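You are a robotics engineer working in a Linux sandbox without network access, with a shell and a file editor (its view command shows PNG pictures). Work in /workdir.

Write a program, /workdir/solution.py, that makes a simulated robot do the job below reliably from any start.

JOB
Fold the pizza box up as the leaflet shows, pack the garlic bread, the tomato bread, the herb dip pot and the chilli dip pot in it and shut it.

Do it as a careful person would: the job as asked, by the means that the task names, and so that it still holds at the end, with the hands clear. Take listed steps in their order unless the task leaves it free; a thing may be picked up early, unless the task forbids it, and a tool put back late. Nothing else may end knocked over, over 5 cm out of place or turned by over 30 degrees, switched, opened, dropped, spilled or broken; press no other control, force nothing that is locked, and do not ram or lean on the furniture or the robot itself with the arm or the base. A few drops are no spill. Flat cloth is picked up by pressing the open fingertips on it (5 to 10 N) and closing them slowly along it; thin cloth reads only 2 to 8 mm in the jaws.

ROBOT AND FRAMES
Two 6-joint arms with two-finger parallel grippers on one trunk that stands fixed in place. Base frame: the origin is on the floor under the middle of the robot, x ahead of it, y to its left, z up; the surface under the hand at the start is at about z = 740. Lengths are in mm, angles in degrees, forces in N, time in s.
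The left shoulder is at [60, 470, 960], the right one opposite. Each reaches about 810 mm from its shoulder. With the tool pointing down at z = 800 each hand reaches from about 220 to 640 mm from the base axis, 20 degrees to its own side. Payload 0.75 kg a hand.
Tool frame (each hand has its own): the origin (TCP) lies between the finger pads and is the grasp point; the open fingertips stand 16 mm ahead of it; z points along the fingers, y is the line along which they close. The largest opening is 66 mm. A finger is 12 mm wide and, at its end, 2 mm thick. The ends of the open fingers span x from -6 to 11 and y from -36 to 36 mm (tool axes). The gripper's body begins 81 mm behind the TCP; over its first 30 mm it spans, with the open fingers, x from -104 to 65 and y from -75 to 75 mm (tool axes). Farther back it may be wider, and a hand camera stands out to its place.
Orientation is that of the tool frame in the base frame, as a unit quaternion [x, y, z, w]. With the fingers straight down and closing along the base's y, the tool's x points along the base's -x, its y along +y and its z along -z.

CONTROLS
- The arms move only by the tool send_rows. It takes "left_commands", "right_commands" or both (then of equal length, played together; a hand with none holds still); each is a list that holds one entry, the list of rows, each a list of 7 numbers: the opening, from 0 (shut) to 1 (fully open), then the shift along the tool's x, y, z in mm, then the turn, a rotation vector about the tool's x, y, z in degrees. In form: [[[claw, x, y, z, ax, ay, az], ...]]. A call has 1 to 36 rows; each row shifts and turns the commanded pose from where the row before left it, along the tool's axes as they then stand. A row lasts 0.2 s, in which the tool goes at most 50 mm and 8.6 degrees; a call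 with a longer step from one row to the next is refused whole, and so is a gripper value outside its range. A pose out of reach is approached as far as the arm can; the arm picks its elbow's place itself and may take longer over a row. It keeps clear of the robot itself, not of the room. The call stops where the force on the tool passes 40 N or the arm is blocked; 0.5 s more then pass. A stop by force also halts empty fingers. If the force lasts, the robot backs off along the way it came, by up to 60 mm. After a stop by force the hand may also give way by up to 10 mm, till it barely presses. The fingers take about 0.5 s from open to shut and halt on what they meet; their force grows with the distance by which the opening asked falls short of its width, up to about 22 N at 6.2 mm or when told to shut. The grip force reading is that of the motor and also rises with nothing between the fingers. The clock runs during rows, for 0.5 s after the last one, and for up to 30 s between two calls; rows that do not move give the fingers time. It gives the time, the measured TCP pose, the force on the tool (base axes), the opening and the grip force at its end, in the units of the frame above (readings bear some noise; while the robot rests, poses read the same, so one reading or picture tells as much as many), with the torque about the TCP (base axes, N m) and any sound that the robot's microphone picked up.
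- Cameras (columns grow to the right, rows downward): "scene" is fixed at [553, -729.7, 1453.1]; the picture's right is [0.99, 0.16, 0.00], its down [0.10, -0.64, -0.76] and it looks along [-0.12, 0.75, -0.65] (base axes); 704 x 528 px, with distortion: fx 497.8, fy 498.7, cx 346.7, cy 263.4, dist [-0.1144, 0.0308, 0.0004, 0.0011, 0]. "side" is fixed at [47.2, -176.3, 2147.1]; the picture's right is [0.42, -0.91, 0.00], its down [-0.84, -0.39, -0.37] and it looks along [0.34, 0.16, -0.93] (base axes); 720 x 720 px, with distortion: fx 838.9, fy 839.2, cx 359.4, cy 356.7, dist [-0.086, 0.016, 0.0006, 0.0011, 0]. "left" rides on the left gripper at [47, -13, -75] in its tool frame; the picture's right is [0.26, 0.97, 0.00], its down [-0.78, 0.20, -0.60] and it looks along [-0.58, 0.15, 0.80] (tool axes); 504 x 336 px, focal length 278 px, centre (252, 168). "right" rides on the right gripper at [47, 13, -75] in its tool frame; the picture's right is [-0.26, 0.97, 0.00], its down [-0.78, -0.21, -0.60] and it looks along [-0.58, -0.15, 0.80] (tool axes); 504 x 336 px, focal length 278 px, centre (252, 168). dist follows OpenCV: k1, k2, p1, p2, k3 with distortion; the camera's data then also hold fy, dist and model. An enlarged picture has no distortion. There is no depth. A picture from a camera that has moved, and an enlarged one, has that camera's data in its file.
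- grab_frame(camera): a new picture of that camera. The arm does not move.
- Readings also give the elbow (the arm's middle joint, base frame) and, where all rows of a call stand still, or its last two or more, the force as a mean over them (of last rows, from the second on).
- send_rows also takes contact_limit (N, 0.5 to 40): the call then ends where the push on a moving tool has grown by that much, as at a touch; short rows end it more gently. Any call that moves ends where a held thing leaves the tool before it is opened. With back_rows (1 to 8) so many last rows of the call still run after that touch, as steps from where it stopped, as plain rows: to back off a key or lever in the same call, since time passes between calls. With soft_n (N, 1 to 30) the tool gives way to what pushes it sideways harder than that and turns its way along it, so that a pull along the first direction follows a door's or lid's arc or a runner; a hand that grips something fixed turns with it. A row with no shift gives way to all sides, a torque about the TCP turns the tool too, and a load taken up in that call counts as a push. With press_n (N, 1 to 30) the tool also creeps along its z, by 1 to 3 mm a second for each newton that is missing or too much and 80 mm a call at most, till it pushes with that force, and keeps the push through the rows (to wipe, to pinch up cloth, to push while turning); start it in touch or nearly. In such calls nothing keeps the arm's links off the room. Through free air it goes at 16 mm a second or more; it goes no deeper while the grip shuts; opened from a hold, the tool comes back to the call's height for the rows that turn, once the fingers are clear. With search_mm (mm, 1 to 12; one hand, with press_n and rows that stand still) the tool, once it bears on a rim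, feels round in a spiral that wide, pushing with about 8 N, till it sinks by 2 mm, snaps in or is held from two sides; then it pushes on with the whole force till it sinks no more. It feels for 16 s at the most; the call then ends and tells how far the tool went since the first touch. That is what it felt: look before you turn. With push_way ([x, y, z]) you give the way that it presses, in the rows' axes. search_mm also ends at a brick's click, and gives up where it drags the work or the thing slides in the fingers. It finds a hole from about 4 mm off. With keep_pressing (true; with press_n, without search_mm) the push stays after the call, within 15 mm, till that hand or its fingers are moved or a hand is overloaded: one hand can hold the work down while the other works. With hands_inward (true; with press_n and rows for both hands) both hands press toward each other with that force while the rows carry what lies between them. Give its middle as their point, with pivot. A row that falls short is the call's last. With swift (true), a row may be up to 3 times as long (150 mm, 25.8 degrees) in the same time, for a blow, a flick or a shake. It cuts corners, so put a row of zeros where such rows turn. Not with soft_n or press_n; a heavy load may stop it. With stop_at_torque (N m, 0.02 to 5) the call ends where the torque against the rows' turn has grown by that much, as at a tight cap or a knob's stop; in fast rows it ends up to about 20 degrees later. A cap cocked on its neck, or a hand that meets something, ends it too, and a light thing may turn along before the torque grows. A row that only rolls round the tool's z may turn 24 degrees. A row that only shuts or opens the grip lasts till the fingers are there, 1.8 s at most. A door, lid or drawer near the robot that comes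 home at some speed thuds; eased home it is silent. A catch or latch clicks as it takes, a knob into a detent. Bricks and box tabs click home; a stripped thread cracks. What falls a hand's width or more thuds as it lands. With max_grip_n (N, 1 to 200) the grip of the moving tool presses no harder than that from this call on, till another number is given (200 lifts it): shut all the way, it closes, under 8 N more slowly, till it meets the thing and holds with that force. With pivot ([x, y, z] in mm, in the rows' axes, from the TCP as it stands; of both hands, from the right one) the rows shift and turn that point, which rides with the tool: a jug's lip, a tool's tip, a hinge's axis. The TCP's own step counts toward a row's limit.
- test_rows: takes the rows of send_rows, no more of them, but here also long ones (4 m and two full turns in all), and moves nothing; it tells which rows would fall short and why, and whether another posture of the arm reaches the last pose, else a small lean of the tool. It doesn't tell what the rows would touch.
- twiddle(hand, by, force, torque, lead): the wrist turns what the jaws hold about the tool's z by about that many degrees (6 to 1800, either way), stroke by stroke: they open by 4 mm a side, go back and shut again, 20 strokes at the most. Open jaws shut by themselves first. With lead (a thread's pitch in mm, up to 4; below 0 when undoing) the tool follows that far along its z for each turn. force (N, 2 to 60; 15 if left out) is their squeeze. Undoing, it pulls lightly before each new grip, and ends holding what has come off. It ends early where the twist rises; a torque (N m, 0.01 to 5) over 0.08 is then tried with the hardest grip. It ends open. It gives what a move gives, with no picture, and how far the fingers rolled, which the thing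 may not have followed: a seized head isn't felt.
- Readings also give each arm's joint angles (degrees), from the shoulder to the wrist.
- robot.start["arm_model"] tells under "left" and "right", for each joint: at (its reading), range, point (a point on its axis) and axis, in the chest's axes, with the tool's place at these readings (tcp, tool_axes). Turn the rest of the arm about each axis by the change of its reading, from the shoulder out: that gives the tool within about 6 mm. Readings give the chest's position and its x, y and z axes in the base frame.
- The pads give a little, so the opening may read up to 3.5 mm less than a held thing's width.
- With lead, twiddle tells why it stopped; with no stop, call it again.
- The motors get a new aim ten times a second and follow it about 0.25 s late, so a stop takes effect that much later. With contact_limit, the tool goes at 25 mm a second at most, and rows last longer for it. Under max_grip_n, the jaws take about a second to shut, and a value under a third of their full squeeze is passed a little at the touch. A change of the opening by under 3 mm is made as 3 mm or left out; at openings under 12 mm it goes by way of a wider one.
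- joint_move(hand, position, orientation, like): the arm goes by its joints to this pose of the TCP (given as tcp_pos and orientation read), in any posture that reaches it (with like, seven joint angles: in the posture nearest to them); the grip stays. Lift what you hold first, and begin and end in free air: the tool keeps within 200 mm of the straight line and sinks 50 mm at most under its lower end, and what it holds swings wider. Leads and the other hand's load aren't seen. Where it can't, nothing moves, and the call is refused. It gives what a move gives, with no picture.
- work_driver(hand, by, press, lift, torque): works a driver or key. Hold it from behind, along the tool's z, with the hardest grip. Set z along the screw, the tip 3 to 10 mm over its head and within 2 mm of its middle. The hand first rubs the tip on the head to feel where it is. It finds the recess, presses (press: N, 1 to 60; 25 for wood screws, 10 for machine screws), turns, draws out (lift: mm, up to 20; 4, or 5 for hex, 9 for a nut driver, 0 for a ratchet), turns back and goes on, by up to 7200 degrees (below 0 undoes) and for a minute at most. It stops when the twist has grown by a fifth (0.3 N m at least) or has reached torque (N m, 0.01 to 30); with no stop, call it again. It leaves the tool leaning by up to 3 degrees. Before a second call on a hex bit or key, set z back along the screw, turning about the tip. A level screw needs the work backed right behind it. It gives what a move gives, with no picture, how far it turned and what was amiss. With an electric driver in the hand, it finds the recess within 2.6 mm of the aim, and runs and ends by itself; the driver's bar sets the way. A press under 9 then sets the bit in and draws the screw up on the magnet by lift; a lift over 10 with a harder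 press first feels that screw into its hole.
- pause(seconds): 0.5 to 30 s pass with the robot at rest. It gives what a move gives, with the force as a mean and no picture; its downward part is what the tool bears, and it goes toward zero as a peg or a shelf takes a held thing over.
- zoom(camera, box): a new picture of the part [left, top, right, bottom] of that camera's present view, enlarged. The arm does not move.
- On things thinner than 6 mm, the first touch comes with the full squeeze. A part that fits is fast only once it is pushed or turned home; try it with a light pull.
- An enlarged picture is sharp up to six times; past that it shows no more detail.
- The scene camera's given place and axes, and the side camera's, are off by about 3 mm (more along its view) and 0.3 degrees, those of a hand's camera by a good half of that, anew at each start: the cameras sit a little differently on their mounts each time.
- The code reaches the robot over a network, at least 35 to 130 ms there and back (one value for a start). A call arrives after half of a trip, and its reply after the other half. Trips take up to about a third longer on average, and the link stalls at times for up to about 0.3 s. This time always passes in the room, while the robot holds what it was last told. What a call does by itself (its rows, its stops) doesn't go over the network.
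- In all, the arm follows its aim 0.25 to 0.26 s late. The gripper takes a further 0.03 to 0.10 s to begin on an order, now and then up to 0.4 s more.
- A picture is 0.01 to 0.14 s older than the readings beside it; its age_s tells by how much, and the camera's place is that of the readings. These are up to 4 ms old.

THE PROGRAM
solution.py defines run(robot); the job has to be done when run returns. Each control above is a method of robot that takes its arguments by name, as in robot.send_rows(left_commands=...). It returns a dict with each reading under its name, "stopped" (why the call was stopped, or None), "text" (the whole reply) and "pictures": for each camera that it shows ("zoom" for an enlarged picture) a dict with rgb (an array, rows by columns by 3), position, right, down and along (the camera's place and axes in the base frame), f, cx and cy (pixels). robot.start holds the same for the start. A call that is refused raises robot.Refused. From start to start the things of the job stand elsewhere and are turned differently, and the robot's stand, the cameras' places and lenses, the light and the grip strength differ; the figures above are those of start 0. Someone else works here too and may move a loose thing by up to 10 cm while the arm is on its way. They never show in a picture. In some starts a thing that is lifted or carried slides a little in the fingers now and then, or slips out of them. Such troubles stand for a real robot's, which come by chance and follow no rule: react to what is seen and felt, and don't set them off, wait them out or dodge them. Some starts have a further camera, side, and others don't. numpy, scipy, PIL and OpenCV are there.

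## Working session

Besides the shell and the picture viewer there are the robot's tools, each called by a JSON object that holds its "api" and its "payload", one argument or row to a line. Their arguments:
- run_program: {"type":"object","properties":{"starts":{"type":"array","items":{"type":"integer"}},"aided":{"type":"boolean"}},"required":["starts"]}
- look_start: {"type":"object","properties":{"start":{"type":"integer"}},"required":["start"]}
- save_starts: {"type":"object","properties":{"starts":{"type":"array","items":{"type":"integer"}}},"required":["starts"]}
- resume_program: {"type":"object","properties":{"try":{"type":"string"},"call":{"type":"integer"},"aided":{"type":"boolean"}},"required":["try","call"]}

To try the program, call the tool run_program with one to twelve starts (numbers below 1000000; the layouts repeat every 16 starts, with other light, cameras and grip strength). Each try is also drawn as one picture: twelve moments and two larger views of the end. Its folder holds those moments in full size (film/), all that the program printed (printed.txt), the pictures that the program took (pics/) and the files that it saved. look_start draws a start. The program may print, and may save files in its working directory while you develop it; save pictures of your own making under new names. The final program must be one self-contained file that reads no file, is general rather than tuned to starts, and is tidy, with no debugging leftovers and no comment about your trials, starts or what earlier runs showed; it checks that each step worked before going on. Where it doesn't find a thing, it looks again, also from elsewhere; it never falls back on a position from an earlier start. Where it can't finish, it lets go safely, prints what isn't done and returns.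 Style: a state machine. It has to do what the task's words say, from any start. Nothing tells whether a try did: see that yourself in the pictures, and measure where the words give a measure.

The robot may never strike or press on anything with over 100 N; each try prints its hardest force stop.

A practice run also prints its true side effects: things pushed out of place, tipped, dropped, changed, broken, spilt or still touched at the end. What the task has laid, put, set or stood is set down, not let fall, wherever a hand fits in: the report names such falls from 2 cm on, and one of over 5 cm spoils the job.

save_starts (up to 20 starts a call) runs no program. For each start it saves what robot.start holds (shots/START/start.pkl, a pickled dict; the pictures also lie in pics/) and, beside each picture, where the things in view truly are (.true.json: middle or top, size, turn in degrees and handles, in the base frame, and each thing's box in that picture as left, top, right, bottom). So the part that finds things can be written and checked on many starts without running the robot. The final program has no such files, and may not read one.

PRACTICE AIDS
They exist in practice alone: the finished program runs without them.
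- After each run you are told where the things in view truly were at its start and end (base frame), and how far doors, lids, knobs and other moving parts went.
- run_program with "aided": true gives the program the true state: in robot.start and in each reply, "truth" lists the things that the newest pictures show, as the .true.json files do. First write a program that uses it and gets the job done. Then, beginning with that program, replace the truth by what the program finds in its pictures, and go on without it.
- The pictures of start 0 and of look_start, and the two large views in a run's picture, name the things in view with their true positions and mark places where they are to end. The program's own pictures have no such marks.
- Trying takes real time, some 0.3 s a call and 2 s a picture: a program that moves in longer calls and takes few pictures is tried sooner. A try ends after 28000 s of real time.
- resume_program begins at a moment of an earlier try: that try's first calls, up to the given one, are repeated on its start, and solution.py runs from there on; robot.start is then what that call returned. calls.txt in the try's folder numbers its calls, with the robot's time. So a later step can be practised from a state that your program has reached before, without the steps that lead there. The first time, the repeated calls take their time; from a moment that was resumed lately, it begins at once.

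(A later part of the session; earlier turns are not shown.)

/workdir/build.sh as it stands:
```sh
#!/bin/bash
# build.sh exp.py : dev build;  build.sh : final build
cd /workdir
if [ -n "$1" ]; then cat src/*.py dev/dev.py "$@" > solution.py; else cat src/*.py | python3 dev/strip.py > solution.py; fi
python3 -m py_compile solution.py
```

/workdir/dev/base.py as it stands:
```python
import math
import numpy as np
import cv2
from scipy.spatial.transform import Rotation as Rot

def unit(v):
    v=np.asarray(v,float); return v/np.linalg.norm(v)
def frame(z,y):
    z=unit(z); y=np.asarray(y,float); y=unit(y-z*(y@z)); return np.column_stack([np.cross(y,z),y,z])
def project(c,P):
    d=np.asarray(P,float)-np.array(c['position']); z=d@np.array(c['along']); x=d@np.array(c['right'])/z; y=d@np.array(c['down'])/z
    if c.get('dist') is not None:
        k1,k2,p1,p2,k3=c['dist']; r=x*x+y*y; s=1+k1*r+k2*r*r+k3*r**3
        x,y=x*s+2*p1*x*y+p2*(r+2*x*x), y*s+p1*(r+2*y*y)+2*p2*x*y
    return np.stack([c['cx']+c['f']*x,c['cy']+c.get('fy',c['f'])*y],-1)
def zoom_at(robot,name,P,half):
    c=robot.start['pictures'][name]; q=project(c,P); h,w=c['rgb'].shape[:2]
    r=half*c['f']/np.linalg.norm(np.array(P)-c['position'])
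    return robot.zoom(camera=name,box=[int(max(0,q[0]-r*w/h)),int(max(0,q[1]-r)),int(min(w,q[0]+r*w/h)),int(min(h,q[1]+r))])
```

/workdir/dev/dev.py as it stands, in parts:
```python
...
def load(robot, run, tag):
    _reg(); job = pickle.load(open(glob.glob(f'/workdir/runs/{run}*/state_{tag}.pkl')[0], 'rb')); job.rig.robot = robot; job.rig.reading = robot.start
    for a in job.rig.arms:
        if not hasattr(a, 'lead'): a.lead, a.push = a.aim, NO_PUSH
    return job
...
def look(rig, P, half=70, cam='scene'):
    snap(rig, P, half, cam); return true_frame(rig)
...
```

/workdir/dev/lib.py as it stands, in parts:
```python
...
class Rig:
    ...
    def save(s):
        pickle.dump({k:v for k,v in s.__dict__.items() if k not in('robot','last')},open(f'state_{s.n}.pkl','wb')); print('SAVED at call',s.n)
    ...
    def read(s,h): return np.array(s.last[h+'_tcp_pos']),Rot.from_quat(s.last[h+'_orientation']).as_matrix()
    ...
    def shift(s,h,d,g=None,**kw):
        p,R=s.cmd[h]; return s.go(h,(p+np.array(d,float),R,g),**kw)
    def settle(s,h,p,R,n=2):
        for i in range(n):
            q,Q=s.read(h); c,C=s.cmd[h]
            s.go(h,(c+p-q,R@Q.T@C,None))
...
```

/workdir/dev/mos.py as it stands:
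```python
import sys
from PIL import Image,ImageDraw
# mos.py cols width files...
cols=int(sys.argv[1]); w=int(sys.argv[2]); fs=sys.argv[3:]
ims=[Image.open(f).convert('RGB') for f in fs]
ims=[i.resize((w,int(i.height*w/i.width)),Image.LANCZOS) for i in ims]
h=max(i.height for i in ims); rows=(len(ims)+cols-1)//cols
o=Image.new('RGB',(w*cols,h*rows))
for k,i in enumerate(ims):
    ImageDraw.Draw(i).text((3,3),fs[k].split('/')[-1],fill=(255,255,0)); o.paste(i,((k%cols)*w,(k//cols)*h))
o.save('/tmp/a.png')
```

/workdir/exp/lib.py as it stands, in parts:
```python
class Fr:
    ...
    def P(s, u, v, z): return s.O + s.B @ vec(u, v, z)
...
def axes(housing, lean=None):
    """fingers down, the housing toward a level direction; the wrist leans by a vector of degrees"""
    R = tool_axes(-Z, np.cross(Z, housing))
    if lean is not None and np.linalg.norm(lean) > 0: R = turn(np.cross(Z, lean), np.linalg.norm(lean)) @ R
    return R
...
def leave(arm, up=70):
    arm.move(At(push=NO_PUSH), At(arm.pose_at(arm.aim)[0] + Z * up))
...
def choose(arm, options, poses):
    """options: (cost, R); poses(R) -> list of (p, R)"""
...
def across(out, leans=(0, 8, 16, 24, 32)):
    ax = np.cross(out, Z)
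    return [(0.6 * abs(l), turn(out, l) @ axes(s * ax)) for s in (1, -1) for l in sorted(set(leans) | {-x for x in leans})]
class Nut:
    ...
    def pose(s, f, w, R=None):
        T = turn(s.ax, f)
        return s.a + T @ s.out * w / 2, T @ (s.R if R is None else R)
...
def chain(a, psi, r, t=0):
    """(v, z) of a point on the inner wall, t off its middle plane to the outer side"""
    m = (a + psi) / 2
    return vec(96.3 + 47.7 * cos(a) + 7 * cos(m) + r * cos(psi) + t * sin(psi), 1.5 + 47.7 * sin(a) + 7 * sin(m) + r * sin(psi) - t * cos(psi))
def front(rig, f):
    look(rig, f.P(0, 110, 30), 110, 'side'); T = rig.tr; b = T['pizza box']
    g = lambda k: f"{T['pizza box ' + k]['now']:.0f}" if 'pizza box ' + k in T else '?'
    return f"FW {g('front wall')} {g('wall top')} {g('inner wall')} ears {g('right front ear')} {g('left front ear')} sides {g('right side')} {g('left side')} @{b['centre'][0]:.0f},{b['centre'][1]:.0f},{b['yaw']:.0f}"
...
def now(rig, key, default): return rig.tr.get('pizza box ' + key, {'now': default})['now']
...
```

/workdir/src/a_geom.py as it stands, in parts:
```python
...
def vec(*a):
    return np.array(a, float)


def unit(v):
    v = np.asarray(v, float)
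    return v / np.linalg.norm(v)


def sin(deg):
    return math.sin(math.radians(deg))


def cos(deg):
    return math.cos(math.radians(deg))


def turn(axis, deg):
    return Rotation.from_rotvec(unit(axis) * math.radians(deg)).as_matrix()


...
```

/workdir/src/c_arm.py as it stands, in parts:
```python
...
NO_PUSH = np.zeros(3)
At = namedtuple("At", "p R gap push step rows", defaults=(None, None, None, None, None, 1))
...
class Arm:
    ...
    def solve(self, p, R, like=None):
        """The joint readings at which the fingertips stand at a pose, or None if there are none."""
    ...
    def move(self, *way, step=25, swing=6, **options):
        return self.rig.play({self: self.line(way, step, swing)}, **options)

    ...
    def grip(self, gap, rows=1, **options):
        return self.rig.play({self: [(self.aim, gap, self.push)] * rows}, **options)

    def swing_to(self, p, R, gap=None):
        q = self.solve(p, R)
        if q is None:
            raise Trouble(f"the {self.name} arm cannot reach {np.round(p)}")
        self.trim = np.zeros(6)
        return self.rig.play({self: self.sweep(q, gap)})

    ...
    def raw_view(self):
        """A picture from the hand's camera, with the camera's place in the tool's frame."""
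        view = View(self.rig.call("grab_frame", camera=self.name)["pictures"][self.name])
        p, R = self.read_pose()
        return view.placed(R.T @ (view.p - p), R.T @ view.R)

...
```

View /tmp/a.png

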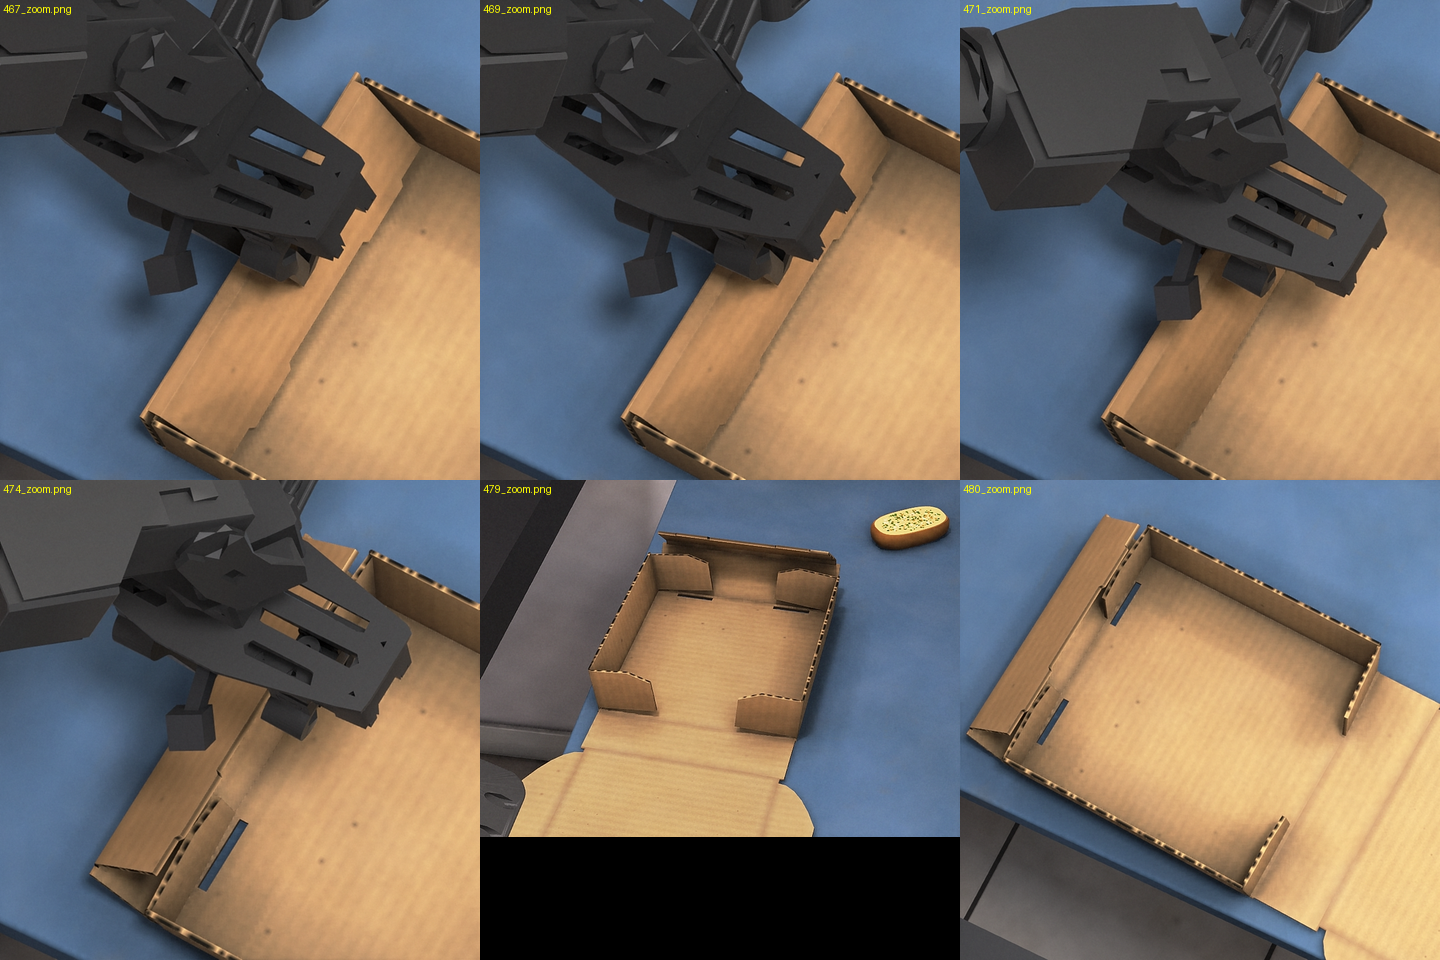

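```bash
cd /workdir; cat > exp/e19.py <<'EOF'
def roll_in(L, f, log, fw=80, limit=22):
    rig = L.rig; log()
    a0=now(rig,'front wall',50); ps0=a0+now(rig,'wall top',9)+now(rig,'inner wall',15)
    R=choose(L,across(f.V),lambda R:[(f.P(0,150,80),R),(f.P(0,90,20),R)])
    R0=R; R=turn(f.U,-15)@R; y=R[:,1]*np.sign(R[:,1]@f.V)
    def st(a,ps,gap=None,F=0,dv=0):
        if ps<=105: e=chain(a,ps,47.7,1.5)+vec(9+dv,-12)
        else: e=chain(a,ps,33,2.5)+vec(4*max(sin(ps),0)+3*np.clip((230-ps)/40,0,1),0)
        if gap is None: gap=min(66,(98.5+25*cos(a)-e[0])/(y@f.V))
        return At(f.P(0,*e)+y*gap/2,R,gap,push=F*(-sin(ps)*f.V+cos(ps)*Z))
    L.swing_to(st(a0,ps0,50,0,10).p+50*Z,R,50); L.move(st(a0,ps0,50,0,10))
    way=[(a0,ps0,50),(65,85,50,1),(75,105,50,1),(fw,120,60,2),(fw,135,66,2),(fw,150,66,2),(fw,165,66,3),(fw,180,66,4),(fw,195,56,4),(fw,210,None,5),(fw+3,225,None,5),(88,240,None,5)]
    L.move(*[st(*x) for x in way],step=6); print(log())
    return R0
def run(robot):
    job=load(robot,'036','front'); rig=job.rig; L,Rt=job.left,job.right
    f=Fr(*look(rig,job.origin,150,'side')); log=lambda: front(rig,f)
    R=roll_in(L,f,log); save(job,'in')
    def st(tag): print(tag,L.pose()[0]@f.B-f.O@f.B,L.read('gripper_width'),L.read('finger_force'),L.read('contact_force')@f.B,log())
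    L.move(At(f.P(0,81,14),R,34,NO_PUSH,rows=4),At(f.P(0,81,8),R,34,NO_PUSH,rows=3)); st('low')
    L.move(At(f.P(0,90,8),R,0,rows=6),At(rows=3)); st('squeeze'); L.raw_view()
    L.move(At(f.P(0,93,8),push=5*Z,rows=4)); st('lift')
    L.move(At(push=NO_PUSH,rows=4)); st('none')
    L.grip(40,3); L.shift(70*Z); print('off',log())
    save(job,'locked')
EOF
./build.sh exp/lib.py exp/e19.py
```

```text
(no output)
```

{"api": "resume_program", "payload": {
  "try": "036_start0",
  "call": 395,
  "aided": true
}}

```text
start 0: the program ran to its end; ended at 836 s after 20 calls; force stops 0; side effects: pizza is still touched; picture: runs/037_start0/film.png
truly, at the start (base frame, mm): pizza box middle [421.0, 93.0, 741.0], turned 170.0 degrees; garlic bread middle [545.0, 350.0, 750.0], turned -57.0 degrees; pizza box inside top [421.0, 91.0, 743.0], turned 170.0 degrees; tomato bread middle [670.0, 433.0, 750.0], turned -63.0 degrees; herb dip pot middle [491.0, -306.0, 751.0], turned -114.0 degrees; chilli dip pot middle [623.0, -308.0, 751.0], turned -76.0 degrees; pizza box right front ear middle [328.0, 233.0, 741.0], turned to -0.0 degrees (shut 90.0, open 0.0); pizza box front wall middle [441.0, 212.0, 741.0], turned to -0.0 degrees (shut 90.0, open 0.0); pizza box wall top middle [446.0, 239.0, 741.0], turned to -0.0 degrees (shut 90.0, open 0.0); pizza box inner wall middle [450.0, 265.0, 741.0], turned to 0.0 degrees (shut 90.0, open 0.0); pizza box right side middle [307.0, 112.0, 741.0], turned to 0.0 degrees (shut 90.0, open 0.0); pizza box lid middle [382.0, -140.0, 741.0], turned to 0.0 degrees (shut 90.0, open 0.0); pizza box right lid wing middle [277.0, -126.0, 741.0], turned to 0.0 degrees (shut 90.0, open 0.0); pizza box back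 wall middle [401.0, -26.0, 741.0], turned to -0.0 degrees (shut 90.0, open 0.0); pizza box right back ear middle [287.0, -7.0, 741.0], turned to 0.0 degrees (shut 90.0, open 0.0); pizza box lid flap middle [364.0, -250.0, 741.0], turned to 0.0 degrees (shut 90.0, open 0.0)
truly, at the end (base frame, mm): pizza box middle [381.0, 105.0, 741.0], turned 176.0 degrees; garlic bread middle [545.0, 350.0, 750.0], turned -57.0 degrees; pizza box inside top [381.0, 103.0, 743.0], turned 176.0 degrees; tomato bread middle [670.0, 433.0, 750.0], turned -63.0 degrees; herb dip pot middle [491.0, -306.0, 751.0], turned -114.0 degrees; chilli dip pot middle [623.0, -308.0, 751.0], turned -76.0 degrees; pizza box inner wall middle [388.0, 209.0, 796.0], turned to 64.0 degrees (shut 90.0, open 0.0); pizza box back wall middle [373.0, -16.0, 742.0], turned to 0.2 degrees (shut 90.0, open 0.0); pizza box wall top middle [389.0, 231.0, 783.0], turned to 39.4 degrees (shut 90.0, open 0.0); pizza box right back ear middle [308.0, 16.0, 768.0], turned to 89.7 degrees (shut 90.0, open 0.0); pizza box left back ear middle [442.0, 5.0, 768.0], turned to 85.9 degrees (shut 90.0, open 0.0); pizza box front wall middle [388.0, 216.0, 760.0], turned to 51.7 degrees (shut 90.0, open 0.0); pizza box left front ear middle [452.0, 195.0, 769.0], turned to 88.0 degrees (shut 90.0, open 0.0); pizza box right front ear middle [322.0, 203.0, 769.0], turned to 87.7 degrees (shut 90.0, open 0.0); pizza box right side middle [287.0, 111.0, 765.0], turned to 83.4 degrees (shut 90.0, open 0.0); pizza box left side middle [475.0, 99.0, 765.0], turned to 83.8 degrees (shut 90.0, open 0.0)
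truly, parts that move: pizza box right front ear turns from 90 (shut) to 0 (open) degrees: -0 at the start, -0 to 92.7 on the way, 87.7 at the end; pizza box front wall turns from 90 (shut) to 0 (open) degrees: -0 at the start, -0 to 90.6 on the way, 51.7 at the end; pizza box wall top turns from 90 (shut) to 0 (open) degrees: -0 at the start, -0 to 74.1 on the way, 39.4 at the end; pizza box inner wall turns from 90 (shut) to 0 (open) degrees: 0 at the start, 0 to 111.4 on the way, 64 at the end; pizza box right side turns from 90 (shut) to 0 (open) degrees: 0 at the start, 0 to 91.9 on the way, 83.4 at the end; pizza box lid turns from 90 (shut) to 0 (open) degrees: 0 at the start, -0.2 to 0 on the way, -0.2 at the end; pizza box right lid wing turns from 90 (shut) to 0 (open) degrees: 0 at the start, 0 to 0 on the way, 0 at the end; pizza box back wall turns from 90 (shut) to 0 (open) degrees: -0 at the start, -0 to 0.2 on the way, 0.2 at the end
FW 87 74 76 ears 89 89 sides 89 89 @380,105,177
SAVED in call 402 t 823.5
low [ 2.2 83.8 13.7] 33.3 2.9 [-4.8  5.5  7. ] FW 91 71 76 ears 93 93 sides 88 88 @380,105,177
squeeze [ 3.8 95.6 12.5] 8.4 19.6 [ 2.8 -2.4 -1.7] FW 90 69 111 ears 90 90 sides 88 88 @381,105,176
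lift [ 3.8 95.6 12.6] 8.4 19.8 [-1.3 -0.2 -5.9] FW 90 69 111 ears 90 90 sides 88 88 @381,105,176
none [ 4.1 95.6 12.5] 8.4 19.8 [ 2.4 -1.5  6.8] FW 90 69 111 ears 90 90 sides 88 88 @381,105,176
off FW 52 39 64 ears 88 88 sides 83 84 @381,105,176
SAVED locked call 415 t 835.7
```

```bash
cd /workdir; cat > exp/e20.py <<'EOF'
def run(robot):
    job=load(robot,'037','in'); rig=job.rig; L,Rt=job.left,job.right
    f=Fr(*look(rig,job.origin,150,'side')); log=lambda: front(rig,f)
    R=choose(L,across(f.V),lambda R:[(f.P(0,150,80),R),(f.P(0,90,20),R)])
    def st(tag): print(tag,L.pose()[0]@f.B-f.O@f.B,L.read('gripper_width'),L.read('finger_force'),L.read('contact_force')@f.B,log())
    L.move(At(f.P(0,81,20),R,34,NO_PUSH,rows=4)); st('low')
    L.move(At(f.P(0,90,20),R,0,rows=6),At(rows=3)); st('squeeze'); L.raw_view()
    L.move(At(f.P(0,92,20),push=-15*Z,rows=4)); st('p15')
    L.move(At(push=-28*Z,rows=4)); st('p28')
    for g in (16,12,8):
        L.grip(0,rows=3,max_grip_n=g); st(f'grip{g}')
    L.raw_view()
    L.move(At(push=NO_PUSH,rows=4),max_grip_n=200); st('none')
    L.grip(40,3); L.shift(70*Z); print('off',log())
    save(job,'locked')
EOF
./build.sh exp/lib.py exp/e20.py
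```

```text
(no output)
```

{"api": "resume_program", "payload": {
  "try": "037_start0",
  "call": 402,
  "aided": true
}}

```text
start 0: the program ran to its end; ended at 840 s after 23 calls; force stops 0; side effects: pizza is still touched; picture: runs/038_start0/film.png
truly, at the start (base frame, mm): pizza box middle [421.0, 93.0, 741.0], turned 170.0 degrees; garlic bread middle [545.0, 350.0, 750.0], turned -57.0 degrees; pizza box inside top [421.0, 91.0, 743.0], turned 170.0 degrees; tomato bread middle [670.0, 433.0, 750.0], turned -63.0 degrees; herb dip pot middle [491.0, -306.0, 751.0], turned -114.0 degrees; chilli dip pot middle [623.0, -308.0, 751.0], turned -76.0 degrees; pizza box right front ear middle [328.0, 233.0, 741.0], turned to -0.0 degrees (shut 90.0, open 0.0); pizza box front wall middle [441.0, 212.0, 741.0], turned to -0.0 degrees (shut 90.0, open 0.0); pizza box wall top middle [446.0, 239.0, 741.0], turned to -0.0 degrees (shut 90.0, open 0.0); pizza box inner wall middle [450.0, 265.0, 741.0], turned to 0.0 degrees (shut 90.0, open 0.0); pizza box right side middle [307.0, 112.0, 741.0], turned to 0.0 degrees (shut 90.0, open 0.0); pizza box lid middle [382.0, -140.0, 741.0], turned to 0.0 degrees (shut 90.0, open 0.0); pizza box right lid wing middle [277.0, -126.0, 741.0], turned to 0.0 degrees (shut 90.0, open 0.0); pizza box back wall middle [401.0, -26.0, 741.0], turned to -0.0 degrees (shut 90.0, open 0.0); pizza box right back ear middle [287.0, -7.0, 741.0], turned to 0.0 degrees (shut 90.0, open 0.0); pizza box lid flap middle [364.0, -250.0, 741.0], turned to 0.0 degrees (shut 90.0, open 0.0)
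truly, at the end (base frame, mm): pizza box middle [380.0, 105.0, 741.0], turned 177.0 degrees; garlic bread middle [545.0, 350.0, 750.0], turned -57.0 degrees; pizza box inside top [380.0, 103.0, 743.0], turned 177.0 degrees; tomato bread middle [670.0, 433.0, 750.0], turned -63.0 degrees; herb dip pot middle [491.0, -306.0, 751.0], turned -114.0 degrees; chilli dip pot middle [623.0, -308.0, 751.0], turned -76.0 degrees; pizza box inner wall middle [386.0, 209.0, 796.0], turned to 64.3 degrees (shut 90.0, open 0.0); pizza box back wall middle [373.0, -16.0, 742.0], turned to 0.3 degrees (shut 90.0, open 0.0); pizza box right back ear middle [307.0, 16.0, 768.0], turned to 89.7 degrees (shut 90.0, open 0.0); pizza box wall top middle [388.0, 231.0, 783.0], turned to 39.4 degrees (shut 90.0, open 0.0); pizza box left back ear middle [442.0, 6.0, 768.0], turned to 85.9 degrees (shut 90.0, open 0.0); pizza box front wall middle [387.0, 216.0, 760.0], turned to 51.7 degrees (shut 90.0, open 0.0); pizza box left front ear middle [451.0, 195.0, 769.0], turned to 88.2 degrees (shut 90.0, open 0.0); pizza box right front ear middle [321.0, 203.0, 769.0], turned to 88.2 degrees (shut 90.0, open 0.0); pizza box right side middle [286.0, 110.0, 765.0], turned to 83.4 degrees (shut 90.0, open 0.0); pizza box left side middle [474.0, 99.0, 765.0], turned to 83.8 degrees (shut 90.0, open 0.0)
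truly, parts that move: pizza box right front ear turns from 90 (shut) to 0 (open) degrees: -0 at the start, -0 to 90.3 on the way, 88.2 at the end; pizza box front wall turns from 90 (shut) to 0 (open) degrees: -0 at the start, -0 to 90.3 on the way, 51.7 at the end; pizza box wall top turns from 90 (shut) to 0 (open) degrees: -0 at the start, -0 to 74.1 on the way, 39.4 at the end; pizza box inner wall turns from 90 (shut) to 0 (open) degrees: 0 at the start, 0 to 111.1 on the way, 64.3 at the end; pizza box right side turns from 90 (shut) to 0 (open) degrees: 0 at the start, 0 to 88.8 on the way, 83.4 at the end; pizza box lid turns from 90 (shut) to 0 (open) degrees: 0 at the start, -0.2 to 0 on the way, -0.2 at the end; pizza box right lid wing turns from 90 (shut) to 0 (open) degrees: 0 at the start, 0 to 0 on the way, 0 at the end; pizza box back wall turns from 90 (shut) to 0 (open) degrees: -0 at the start, -0 to 1.2 on the way, 0.3 at the end
low [ 0.5 85.1 22.2] 33.0 2.7 [-4.6  4.5  0.1] FW 88 70 73 ears 90 90 sides 87 87 @380,105,177
squeeze [ 1.9 95.6 21.9] 8.4 21.6 [ 3.2 -2.1 -4. ] FW 90 69 111 ears 90 90 sides 88 88 @381,105,176
p15 [ 1.9 95.8 21.8] 8.4 21.7 [ 0.3 -0.4 17. ] FW 90 69 111 ears 90 90 sides 88 88 @381,105,176
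p28 [ 2.  95.8 21.6] 8.4 21.6 [ 2.9 -2.1 28. ] FW 90 70 111 ears 90 90 sides 88 88 @381,105,176
grip16 [ 1.1 95.7 17.3] 9.0 12.0 [ 4.4 -5.5 19.5] FW 90 70 110 ears 90 90 sides 88 88 @381,105,176
grip12 [ 1.  95.9 16.7] 8.7 11.5 [ 5.5 -4.6 17.4] FW 90 71 109 ears 90 90 sides 88 88 @381,105,176
grip8 [-1.4 96.  12.1] 9.2 8.5 [ 6.3 -7.9 10.8] FW 90 71 109 ears 90 90 sides 88 88 @381,105,176
none [-2.6 96.  14.7] 8.4 22.1 [-1.8 -1.1 -9.7] FW 90 69 111 ears 90 90 sides 88 88 @380,105,177
off FW 52 39 64 ears 88 88 sides 83 84 @380,105,177
SAVED locked call 425 t 840.2
```

```bash
cd /workdir; ls runs/038_start0/pics/*.png | head -30; python3 dev/mos.py 2 760 $(ls runs/038_start0/pics/*left.png | tail -2) $(ls runs/038_start0/pics/*zoom.png | sed -n '3p;8p')
```

```text
runs/038_start0/pics/463_zoom.png
runs/038_start0/pics/465_zoom.png
runs/038_start0/pics/467_zoom.png
runs/038_start0/pics/468_left.png
runs/038_start0/pics/470_zoom.png
runs/038_start0/pics/472_zoom.png
runs/038_start0/pics/474_zoom.png
runs/038_start0/pics/476_zoom.png
runs/038_start0/pics/478_zoom.png
runs/038_start0/pics/479_left.png
runs/038_start0/pics/481_zoom.png
runs/038_start0/pics/484_zoom.png
```

View /tmp/a.png

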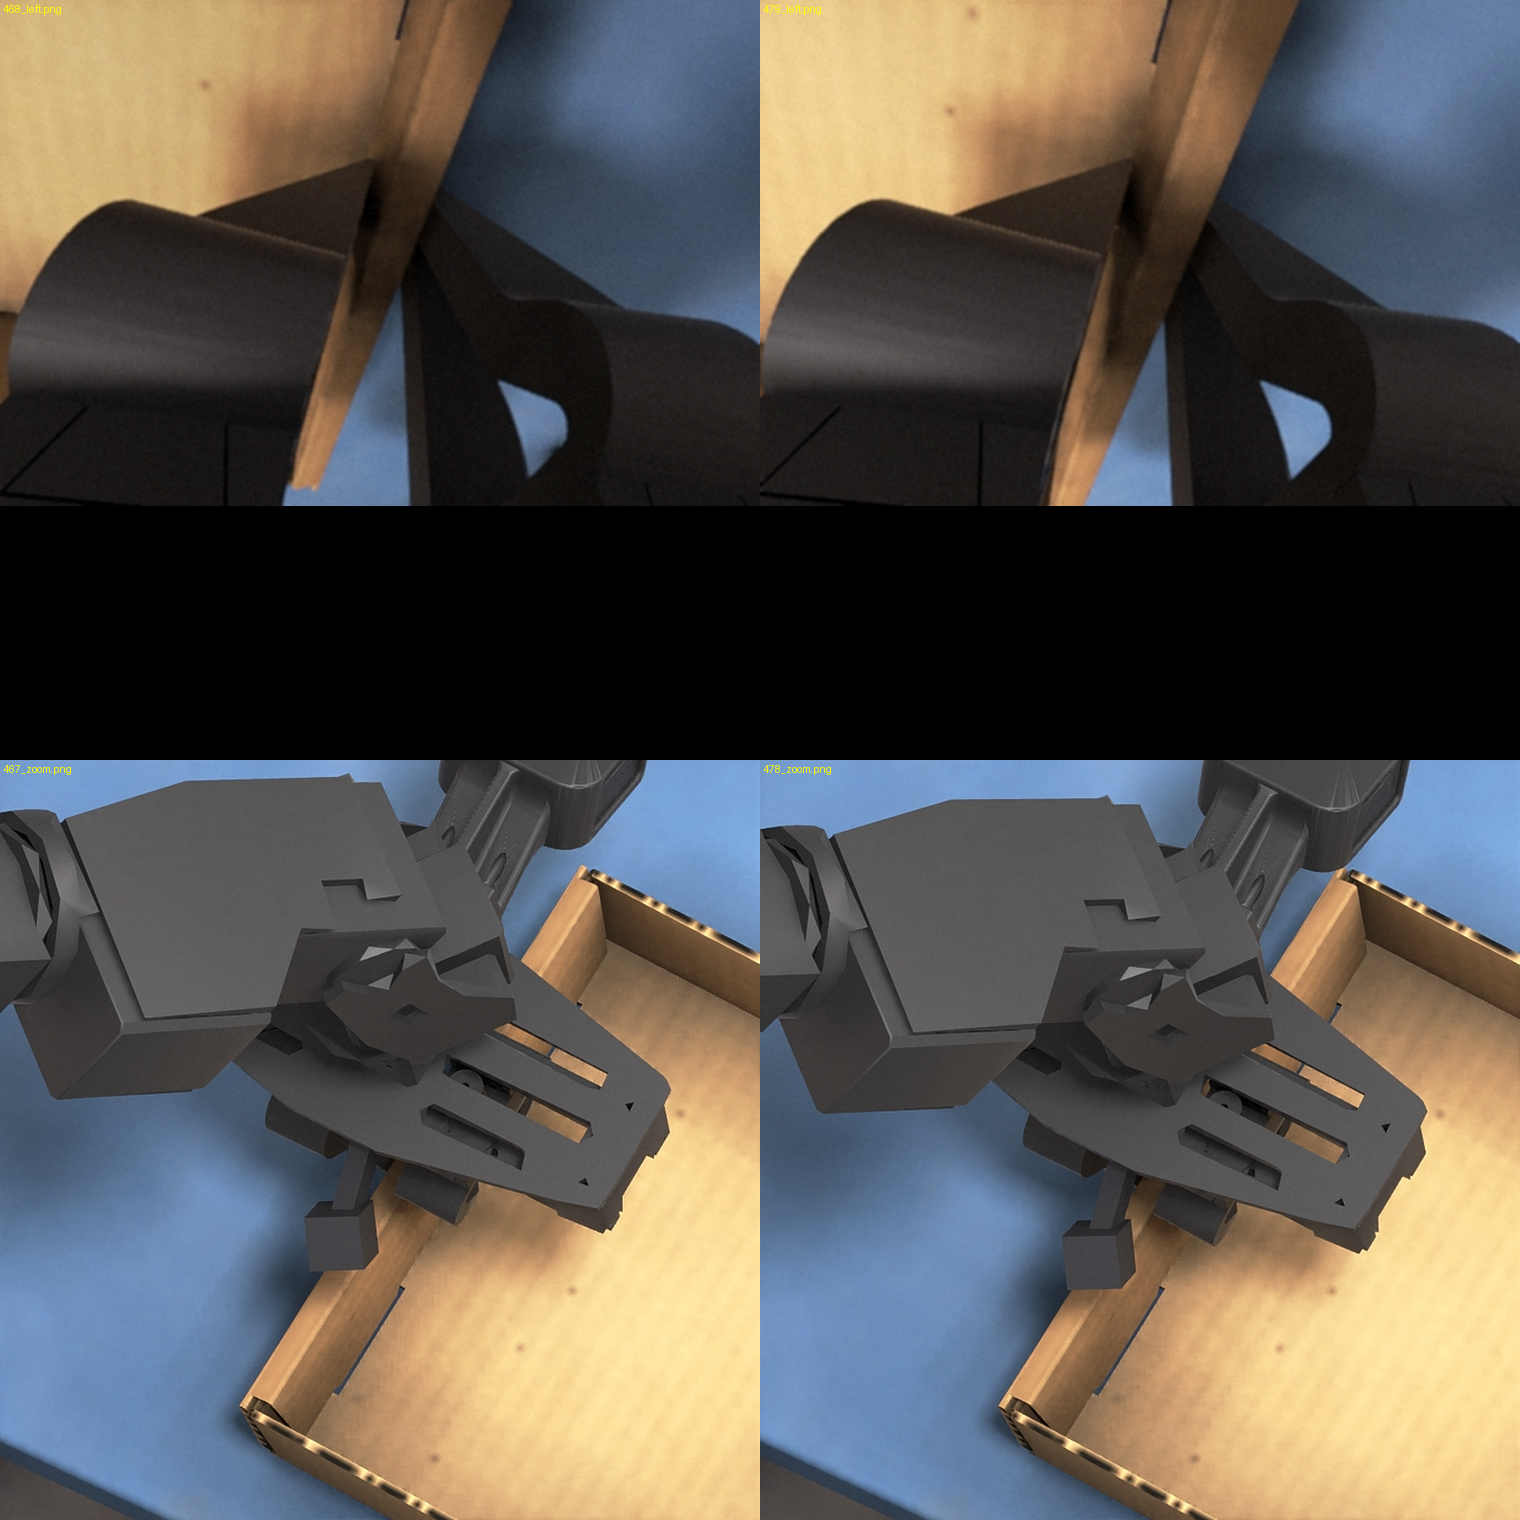

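```bash
cd /workdir; cat > exp/e21.py <<'EOF'
def run(robot):
    job=load(robot,'037','in'); rig=job.rig; L,Rt=job.left,job.right
    f=Fr(*look(rig,job.origin,150,'side')); log=lambda: front(rig,f)
    R=choose(L,across(f.V),lambda R:[(f.P(0,150,80),R),(f.P(0,90,20),R)])
    def st(tag): print(tag,L.pose()[0]@f.B-f.O@f.B,L.read('gripper_width'),L.read('finger_force'),L.read('contact_force')@f.B,log())
    L.move(At(f.P(0,81,24),R,34,NO_PUSH,rows=4)); st('low')
    L.move(At(f.P(0,90,24),R,0,rows=6),At(rows=3)); st('squeeze')
    def tilt(th,h=25,gap=None,**k):
        A=turn(f.U,-th)@R; y=A[:,1]*np.sign(A[:,1]@f.V); g=10*cos(th)+h*sin(th)
        return At(f.P(0,95.5,24)-y*g/2,A,g if gap is None else gap,**k)
    L.move(At(push=-10*Z,rows=2))
    for th in (8,16,25,35):
        L.move(tilt(th,28,rows=4),At(rows=2)); st(f'tilt{th}')
    for P in (20,30):
        L.move(At(push=-P*Z,rows=4)); st(f'p{P}')
    L.grip(0,3); st('sq')
    L.move(At(push=NO_PUSH,rows=4),max_grip_n=200); st('none')
    L.grip(50,3); L.shift(70*Z); print('off',log())
    save(job,'locked')
EOF
./build.sh exp/lib.py exp/e21.py
```

```text
(no output)
```

{"api": "resume_program", "payload": {
  "try": "037_start0",
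  "call": 402,
  "aided": true
}}

```text
start 0: the program ran to its end; ended at 848 s after 26 calls; force stops 0; side effects: pizza is still touched; picture: runs/039_start0/film.png
truly, at the start (base frame, mm): pizza box middle [421.0, 93.0, 741.0], turned 170.0 degrees; garlic bread middle [545.0, 350.0, 750.0], turned -57.0 degrees; pizza box inside top [421.0, 91.0, 743.0], turned 170.0 degrees; tomato bread middle [670.0, 433.0, 750.0], turned -63.0 degrees; herb dip pot middle [491.0, -306.0, 751.0], turned -114.0 degrees; chilli dip pot middle [623.0, -308.0, 751.0], turned -76.0 degrees; pizza box right front ear middle [328.0, 233.0, 741.0], turned to -0.0 degrees (shut 90.0, open 0.0); pizza box front wall middle [441.0, 212.0, 741.0], turned to -0.0 degrees (shut 90.0, open 0.0); pizza box wall top middle [446.0, 239.0, 741.0], turned to -0.0 degrees (shut 90.0, open 0.0); pizza box inner wall middle [450.0, 265.0, 741.0], turned to 0.0 degrees (shut 90.0, open 0.0); pizza box right side middle [307.0, 112.0, 741.0], turned to 0.0 degrees (shut 90.0, open 0.0); pizza box lid middle [382.0, -140.0, 741.0], turned to 0.0 degrees (shut 90.0, open 0.0); pizza box right lid wing middle [277.0, -126.0, 741.0], turned to 0.0 degrees (shut 90.0, open 0.0); pizza box back wall middle [401.0, -26.0, 741.0], turned to -0.0 degrees (shut 90.0, open 0.0); pizza box right back ear middle [287.0, -7.0, 741.0], turned to 0.0 degrees (shut 90.0, open 0.0); pizza box lid flap middle [364.0, -250.0, 741.0], turned to 0.0 degrees (shut 90.0, open 0.0)
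truly, at the end (base frame, mm): pizza box middle [380.0, 105.0, 741.0], turned 177.0 degrees; garlic bread middle [545.0, 350.0, 750.0], turned -57.0 degrees; pizza box inside top [380.0, 103.0, 743.0], turned 177.0 degrees; tomato bread middle [670.0, 433.0, 750.0], turned -63.0 degrees; herb dip pot middle [491.0, -306.0, 751.0], turned -114.0 degrees; chilli dip pot middle [623.0, -308.0, 751.0], turned -76.0 degrees; pizza box back wall middle [373.0, -16.0, 742.0], turned to 0.4 degrees (shut 90.0, open 0.0); pizza box inner wall middle [386.0, 210.0, 797.0], turned to 61.9 degrees (shut 90.0, open 0.0); pizza box right back ear middle [307.0, 15.0, 768.0], turned to 89.6 degrees (shut 90.0, open 0.0); pizza box left back ear middle [442.0, 6.0, 768.0], turned to 85.8 degrees (shut 90.0, open 0.0); pizza box wall top middle [387.0, 231.0, 783.0], turned to 38.9 degrees (shut 90.0, open 0.0); pizza box front wall middle [386.0, 216.0, 760.0], turned to 51.7 degrees (shut 90.0, open 0.0); pizza box left front ear middle [450.0, 195.0, 769.0], turned to 87.7 degrees (shut 90.0, open 0.0); pizza box right front ear middle [320.0, 203.0, 769.0], turned to 87.6 degrees (shut 90.0, open 0.0); pizza box right side middle [286.0, 110.0, 765.0], turned to 83.4 degrees (shut 90.0, open 0.0); pizza box left side middle [474.0, 99.0, 765.0], turned to 83.8 degrees (shut 90.0, open 0.0)
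truly, parts that move: pizza box right front ear turns from 90 (shut) to 0 (open) degrees: -0 at the start, -0 to 90.4 on the way, 87.6 at the end; pizza box front wall turns from 90 (shut) to 0 (open) degrees: -0 at the start, -0 to 90.1 on the way, 51.7 at the end; pizza box wall top turns from 90 (shut) to 0 (open) degrees: -0 at the start, -0 to 74.1 on the way, 38.9 at the end; pizza box inner wall turns from 90 (shut) to 0 (open) degrees: 0 at the start, 0 to 111.4 on the way, 61.9 at the end; pizza box right side turns from 90 (shut) to 0 (open) degrees: 0 at the start, 0 to 88.8 on the way, 83.4 at the end; pizza box lid turns from 90 (shut) to 0 (open) degrees: 0 at the start, -0.2 to 0 on the way, -0.2 at the end; pizza box right lid wing turns from 90 (shut) to 0 (open) degrees: 0 at the start, 0 to 0.2 on the way, 0.2 at the end; pizza box back wall turns from 90 (shut) to 0 (open) degrees: -0 at the start, -0 to 1.1 on the way, 0.4 at the end
low [ 0.6 85.2 25.5] 33.0 2.5 [-3.8  3.8 -0.7] FW 88 69 71 ears 90 90 sides 87 87 @380,105,177
squeeze [ 1.6 95.8 25.4] 8.7 13.6 [ 4.6 -3.5 -4.9] FW 90 69 111 ears 90 90 sides 88 88 @381,105,176
tilt8 [-3.7 93.9 15.3] 14.3 1.3 [ 4.8 -4.7 -0.2] FW 89 65 107 ears 90 90 sides 88 88 @381,105,176
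tilt16 [-6.6 93.  13.5] 17.9 1.9 [ 3.8 -4.7 -3.4] FW 89 64 104 ears 90 90 sides 88 88 @381,105,176
tilt25 [-7.9 91.8 15.1] 21.0 3.4 [ 5.1 -4.  -4. ] FW 89 61 103 ears 90 90 sides 88 88 @381,105,176
tilt35 [-8.4 91.  21.7] 25.8 5.6 [ 0.7 -1.   0.3] FW 88 53 99 ears 89 89 sides 88 88 @380,105,177
p20 [-8.4 91.4 21.2] 24.9 3.6 [ 1.1 -2.4  7.7] FW 88 53 102 ears 89 89 sides 88 88 @380,105,177
p30 [-9.  91.  19.1] 26.0 7.2 [ 2.3 -6.5 13. ] FW 88 59 98 ears 89 89 sides 88 88 @380,105,177
sq [-9.1 90.9 19.1] 25.2 20.3 [ 3.2 -7.2 11.9] FW 88 60 97 ears 89 89 sides 88 88 @380,105,177
none [-9.6 90.9 22.5] 25.5 21.0 [ -1.1  -2.2 -14. ] FW 88 58 97 ears 89 89 sides 88 88 @380,105,177
off FW 52 39 62 ears 88 88 sides 83 84 @380,105,177
SAVED locked call 428 t 847.6
```

```bash
cd /workdir; cat > exp/e22.py <<'EOF'
def run(robot):
    job=load(robot,'037','in'); rig=job.rig; L,Rt=job.left,job.right
    f=Fr(*look(rig,job.origin,150,'side')); log=lambda: front(rig,f)
    R=choose(L,across(f.V),lambda R:[(f.P(0,150,80),R),(f.P(0,90,20),R)])
    def st(tag,A=L): print(tag,A.pose()[0]@f.B-f.O@f.B,L.read('gripper_width'),L.read('finger_force'),A.read('contact_force')@f.B,log())
    L.move(At(f.P(0,81,24),R,34,NO_PUSH,rows=4)); st('low')
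    L.move(At(f.P(0,90,24),R,0,rows=6),At(rows=3)); st('squeeze')
    L.grip(11,3); st('loose')
    leave(Rt,40)
    A=axes(-f.V,-25*f.V-25*f.U)
    print(np.degrees(Rt.solve(f.P(-65,90,52),A)))
    Rt.move(At(f.P(-65,20,80),A,0),At(f.P(-65,90,66))); Rt.settle(); Rt.move(At(f.P(-65,90,54),step=3)); st('on',Rt); save(job,'on')
    for P in (8,16,24,32):
        Rt.move(At(push=-P*Z,rows=3),At(rows=2)); st(f'p{P}',Rt)
    L.grip(0,3); st('sq',Rt)
    L.grip(14,3); st('14',Rt)
    leave(Rt,20); st('left')
    L.grip(50,3); L.shift(70*Z); print('off',log())
    save(job,'locked')
EOF
./build.sh exp/lib.py exp/e22.py
```

```text
(no output)
```

{"api": "resume_program", "payload": {
  "try": "037_start0",
  "call": 402,
  "aided": true
}}

```text
start 0: the program crashed; ended at 831 s after 8 calls; force stops 0; side effects: pizza front is still touched; pizza inner is still touched; picture: runs/040_start0/film.png
truly, at the start (base frame, mm): pizza box middle [421.0, 93.0, 741.0], turned 170.0 degrees; garlic bread middle [545.0, 350.0, 750.0], turned -57.0 degrees; pizza box inside top [421.0, 91.0, 743.0], turned 170.0 degrees; tomato bread middle [670.0, 433.0, 750.0], turned -63.0 degrees; herb dip pot middle [491.0, -306.0, 751.0], turned -114.0 degrees; chilli dip pot middle [623.0, -308.0, 751.0], turned -76.0 degrees; pizza box right front ear middle [328.0, 233.0, 741.0], turned to -0.0 degrees (shut 90.0, open 0.0); pizza box front wall middle [441.0, 212.0, 741.0], turned to -0.0 degrees (shut 90.0, open 0.0); pizza box wall top middle [446.0, 239.0, 741.0], turned to -0.0 degrees (shut 90.0, open 0.0); pizza box inner wall middle [450.0, 265.0, 741.0], turned to 0.0 degrees (shut 90.0, open 0.0); pizza box right side middle [307.0, 112.0, 741.0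], turned to 0.0 degrees (shut 90.0, open 0.0); pizza box lid middle [382.0, -140.0, 741.0], turned to 0.0 degrees (shut 90.0, open 0.0); pizza box right lid wing middle [277.0, -126.0, 741.0], turned to 0.0 degrees (shut 90.0, open 0.0); pizza box back wall middle [401.0, -26.0, 741.0], turned to -0.0 degrees (shut 90.0, open 0.0); pizza box right back ear middle [287.0, -7.0, 741.0], turned to 0.0 degrees (shut 90.0, open 0.0); pizza box lid flap middle [364.0, -250.0, 741.0], turned to 0.0 degrees (shut 90.0, open 0.0)
truly, at the end (base frame, mm): pizza box middle [381.0, 105.0, 742.0], turned 176.0 degrees; garlic bread middle [545.0, 350.0, 750.0], turned -57.0 degrees; pizza box inside top [381.0, 103.0, 743.0], turned 176.0 degrees; tomato bread middle [670.0, 433.0, 750.0], turned -63.0 degrees; herb dip pot middle [491.0, -306.0, 751.0], turned -114.0 degrees; chilli dip pot middle [623.0, -308.0, 751.0], turned -76.0 degrees; pizza box wall top middle [387.0, 198.0, 791.0], turned to 65.4 degrees (shut 90.0, open 0.0); pizza box inner wall middle [387.0, 192.0, 769.0], turned to 107.4 degrees (shut 90.0, open 0.0); pizza box front wall middle [387.0, 201.0, 766.0], turned to 89.5 degrees (shut 90.0, open 0.0); pizza box right front ear middle [324.0, 202.0, 767.0], turned to 89.7 degrees (shut 90.0, open 0.0); pizza box left front ear middle [450.0, 194.0, 767.0], turned to 89.7 degrees (shut 90.0, open 0.0); pizza box right back ear middle [310.0, 16.0, 766.0], turned to 89.7 degrees (shut 90.0, open 0.0); pizza box back wall middle [374.0, -16.0, 742.0], turned to 0.1 degrees (shut 90.0, open 0.0); pizza box left back ear middle [441.0, 6.0, 766.0], turned to 85.9 degrees (shut 90.0, open 0.0); pizza box right side middle [289.0, 110.0, 766.0], turned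 to 87.9 degrees (shut 90.0, open 0.0); pizza box left side middle [473.0, 99.0, 766.0], turned to 87.9 degrees (shut 90.0, open 0.0)
truly, parts that move: pizza box right front ear turns from 90 (shut) to 0 (open) degrees: -0 at the start, -0 to 90.4 on the way, 89.7 at the end; pizza box front wall turns from 90 (shut) to 0 (open) degrees: -0 at the start, -0 to 90.1 on the way, 89.5 at the end; pizza box wall top turns from 90 (shut) to 0 (open) degrees: -0 at the start, -0 to 74.1 on the way, 65.4 at the end; pizza box inner wall turns from 90 (shut) to 0 (open) degrees: 0 at the start, 0 to 111.3 on the way, 107.4 at the end; pizza box right side turns from 90 (shut) to 0 (open) degrees: 0 at the start, 0 to 88.8 on the way, 87.9 at the end; pizza box lid turns from 90 (shut) to 0 (open) degrees: 0 at the start, -0.2 to 0 on the way, -0.2 at the end; pizza box right lid wing turns from 90 (shut) to 0 (open) degrees: 0 at the start, 0 to 0.2 on the way, 0.2 at the end; pizza box back wall turns from 90 (shut) to 0 (open) degrees: -0 at the start, -0 to 0.2 on the way, 0.1 at the end
low [ 0.6 85.2 25.5] 33.0 2.5 [-3.8  3.8 -0.7] FW 88 69 71 ears 90 90 sides 87 87 @380,105,177
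squeeze [ 1.6 95.8 25.4] 8.7 13.6 [ 4.6 -3.5 -4.9] FW 90 69 111 ears 90 90 sides 88 88 @381,105,176
loose [ 1.5 94.3 26.7] 12.3 6.1 [ 2.3 -2.  -0.3] FW 89 66 107 ears 90 90 sides 88 88 @381,105,176
AttributeError: 'NoneType' object has no attribute 'degrees'

The above exception was the direct cause of the following exception:

Traceback (most recent call last):
  File "solution.py", line 946, in run
    print(np.degrees(Rt.solve(f.P(-65,90,52),A)))
          ~~~~~~~~~~^^^^^^^^^^^^^^^^^^^^^^^^^^^^
TypeError: loop of ufunc does not support argument 0 of type NoneType which has no callable degrees method
```

```bash
cd /workdir; python3 - <<'EOF'
s=open('exp/e22.py').read()
s=s.replace("A=axes(-f.V,-25*f.V-25*f.U)","A=choose(Rt,[(0.3*l,axes(turn(Z,s)@-f.V,l*unit(-f.V-0.45*f.U))) for s in (0,-20,-40) for l in (45,52,60)],lambda R:[(f.P(-60,90,52),R),(f.P(-60,90,70),R),(f.P(-60,20,80),R)]); print(A)")
s=s.replace('-65','-60').replace("leave(Rt,40)","leave(Rt,75)")
open('exp/e22.py','w').write(s)
EOF
./build.sh exp/lib.py exp/e22.py
```

```text
(no output)
```

{"api": "resume_program", "payload": {
  "try": "037_start0",
  "call": 402,
  "aided": true
}}

```text
start 0: the program crashed; ended at 832 s after 8 calls; force stops 0; side effects: pizza front is still touched; pizza inner is still touched; picture: runs/041_start0/film.png
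truly, at the start (base frame, mm): pizza box middle [421.0, 93.0, 741.0], turned 170.0 degrees; garlic bread middle [545.0, 350.0, 750.0], turned -57.0 degrees; pizza box inside top [421.0, 91.0, 743.0], turned 170.0 degrees; tomato bread middle [670.0, 433.0, 750.0], turned -63.0 degrees; herb dip pot middle [491.0, -306.0, 751.0], turned -114.0 degrees; chilli dip pot middle [623.0, -308.0, 751.0], turned -76.0 degrees; pizza box right front ear middle [328.0, 233.0, 741.0], turned to -0.0 degrees (shut 90.0, open 0.0); pizza box front wall middle [441.0, 212.0, 741.0], turned to -0.0 degrees (shut 90.0, open 0.0); pizza box wall top middle [446.0, 239.0, 741.0], turned to -0.0 degrees (shut 90.0, open 0.0); pizza box inner wall middle [450.0, 265.0, 741.0], turned to 0.0 degrees (shut 90.0, open 0.0); pizza box right side middle [307.0, 112.0, 741.0], turned to 0.0 degrees (shut 90.0, open 0.0); pizza box lid middle [382.0, -140.0, 741.0], turned to 0.0 degrees (shut 90.0, open 0.0); pizza box right lid wing middle [277.0, -126.0, 741.0], turned to 0.0 degrees (shut 90.0, open 0.0); pizza box back wall middle [401.0, -26.0, 741.0], turned to -0.0 degrees (shut 90.0, open 0.0); pizza box right back ear middle [287.0, -7.0, 741.0], turned to 0.0 degrees (shut 90.0, open 0.0); pizza box lid flap middle [364.0, -250.0, 741.0], turned to 0.0 degrees (shut 90.0, open 0.0)
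truly, at the end (base frame, mm): pizza box middle [381.0, 104.0, 742.0], turned 176.0 degrees; garlic bread middle [545.0, 350.0, 750.0], turned -57.0 degrees; pizza box inside top [381.0, 103.0, 743.0], turned 176.0 degrees; tomato bread middle [670.0, 433.0, 750.0], turned -63.0 degrees; herb dip pot middle [491.0, -306.0, 751.0], turned -114.0 degrees; chilli dip pot middle [623.0, -308.0, 751.0], turned -76.0 degrees; pizza box wall top middle [388.0, 198.0, 791.0], turned to 63.3 degrees (shut 90.0, open 0.0); pizza box inner wall middle [387.0, 191.0, 769.0], turned to 108.1 degrees (shut 90.0, open 0.0); pizza box front wall middle [388.0, 201.0, 766.0], turned to 89.4 degrees (shut 90.0, open 0.0); pizza box right front ear middle [324.0, 202.0, 767.0], turned to 89.6 degrees (shut 90.0, open 0.0); pizza box left front ear middle [451.0, 193.0, 767.0], turned to 89.6 degrees (shut 90.0, open 0.0); pizza box right back ear middle [310.0, 15.0, 766.0], turned to 89.7 degrees (shut 90.0, open 0.0); pizza box left back ear middle [441.0, 5.0, 766.0], turned to 85.9 degrees (shut 90.0, open 0.0); pizza box back wall middle [374.0, -16.0, 742.0], turned to 0.1 degrees (shut 90.0, open 0.0); pizza box right side middle [289.0, 110.0, 766.0], turned to 87.8 degrees (shut 90.0, open 0.0); pizza box left side middle [474.0, 98.0, 766.0], turned to 87.8 degrees (shut 90.0, open 0.0)
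truly, parts that move: pizza box right front ear turns from 90 (shut) to 0 (open) degrees: -0 at the start, -0 to 90.3 on the way, 89.6 at the end; pizza box front wall turns from 90 (shut) to 0 (open) degrees: -0 at the start, -0 to 90.2 on the way, 89.4 at the end; pizza box wall top turns from 90 (shut) to 0 (open) degrees: -0 at the start, -0 to 74.1 on the way, 63.3 at the end; pizza box inner wall turns from 90 (shut) to 0 (open) degrees: 0 at the start, 0 to 110 on the way, 108.1 at the end; pizza box right side turns from 90 (shut) to 0 (open) degrees: 0 at the start, 0 to 88.8 on the way, 87.8 at the end; pizza box lid turns from 90 (shut) to 0 (open) degrees: 0 at the start, -0.2 to 0 on the way, -0.2 at the end; pizza box right lid wing turns from 90 (shut) to 0 (open) degrees: 0 at the start, 0 to 0.2 on the way, 0.2 at the end; pizza box back wall turns from 90 (shut) to 0 (open) degrees: -0 at the start, -0 to 0.2 on the way, 0.1 at the end
low [ 0.6 85.2 25.5] 33.0 2.5 [-4.8  4.6  0. ] FW 88 69 71 ears 90 90 sides 87 87 @380,105,177
squeeze [ 1.7 95.7 25.4] 8.4 21.1 [ 4.6 -3.4 -4.7] FW 90 70 110 ears 90 90 sides 88 88 @381,105,176
loose [ 1.9 94.1 28.1] 12.6 6.3 [ 1.8 -1.8 -0.3] FW 89 63 107 ears 90 90 sides 88 88 @381,105,176
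[[ 0.6  0.8  0.3]
 [ 0.5 -0.6  0.6]
 [ 0.7 -0.2 -0.7]]
[  69.4   57.1   57.9  -11.6   19.  -148.1]
Traceback (most recent call last):
  File "solution.py", line 947, in run
    Rt.move(At(f.P(-60,20,80),A,0),At(f.P(-60,90,66))); Rt.settle(); Rt.move(At(f.P(-60,90,54),step=3)); st('on',Rt); save(job,'on')
    ~~~~~~~^^^^^^^^^^^^^^^^^^^^^^^^^^^^^^^^^^^^^^^^^^^
  File "solution.py", line 332, in move
    return self.rig.play({self: self.line(way, step, swing)}, **options)
                                ~~~~~~~~~^^^^^^^^^^^^^^^^^^
  File "solution.py", line 317, in line
    raise Trouble(f"the {self.name} arm cannot reach {np.round(p)}")
devmod.Trouble: the right arm cannot reach [321. 128. 820.]
```

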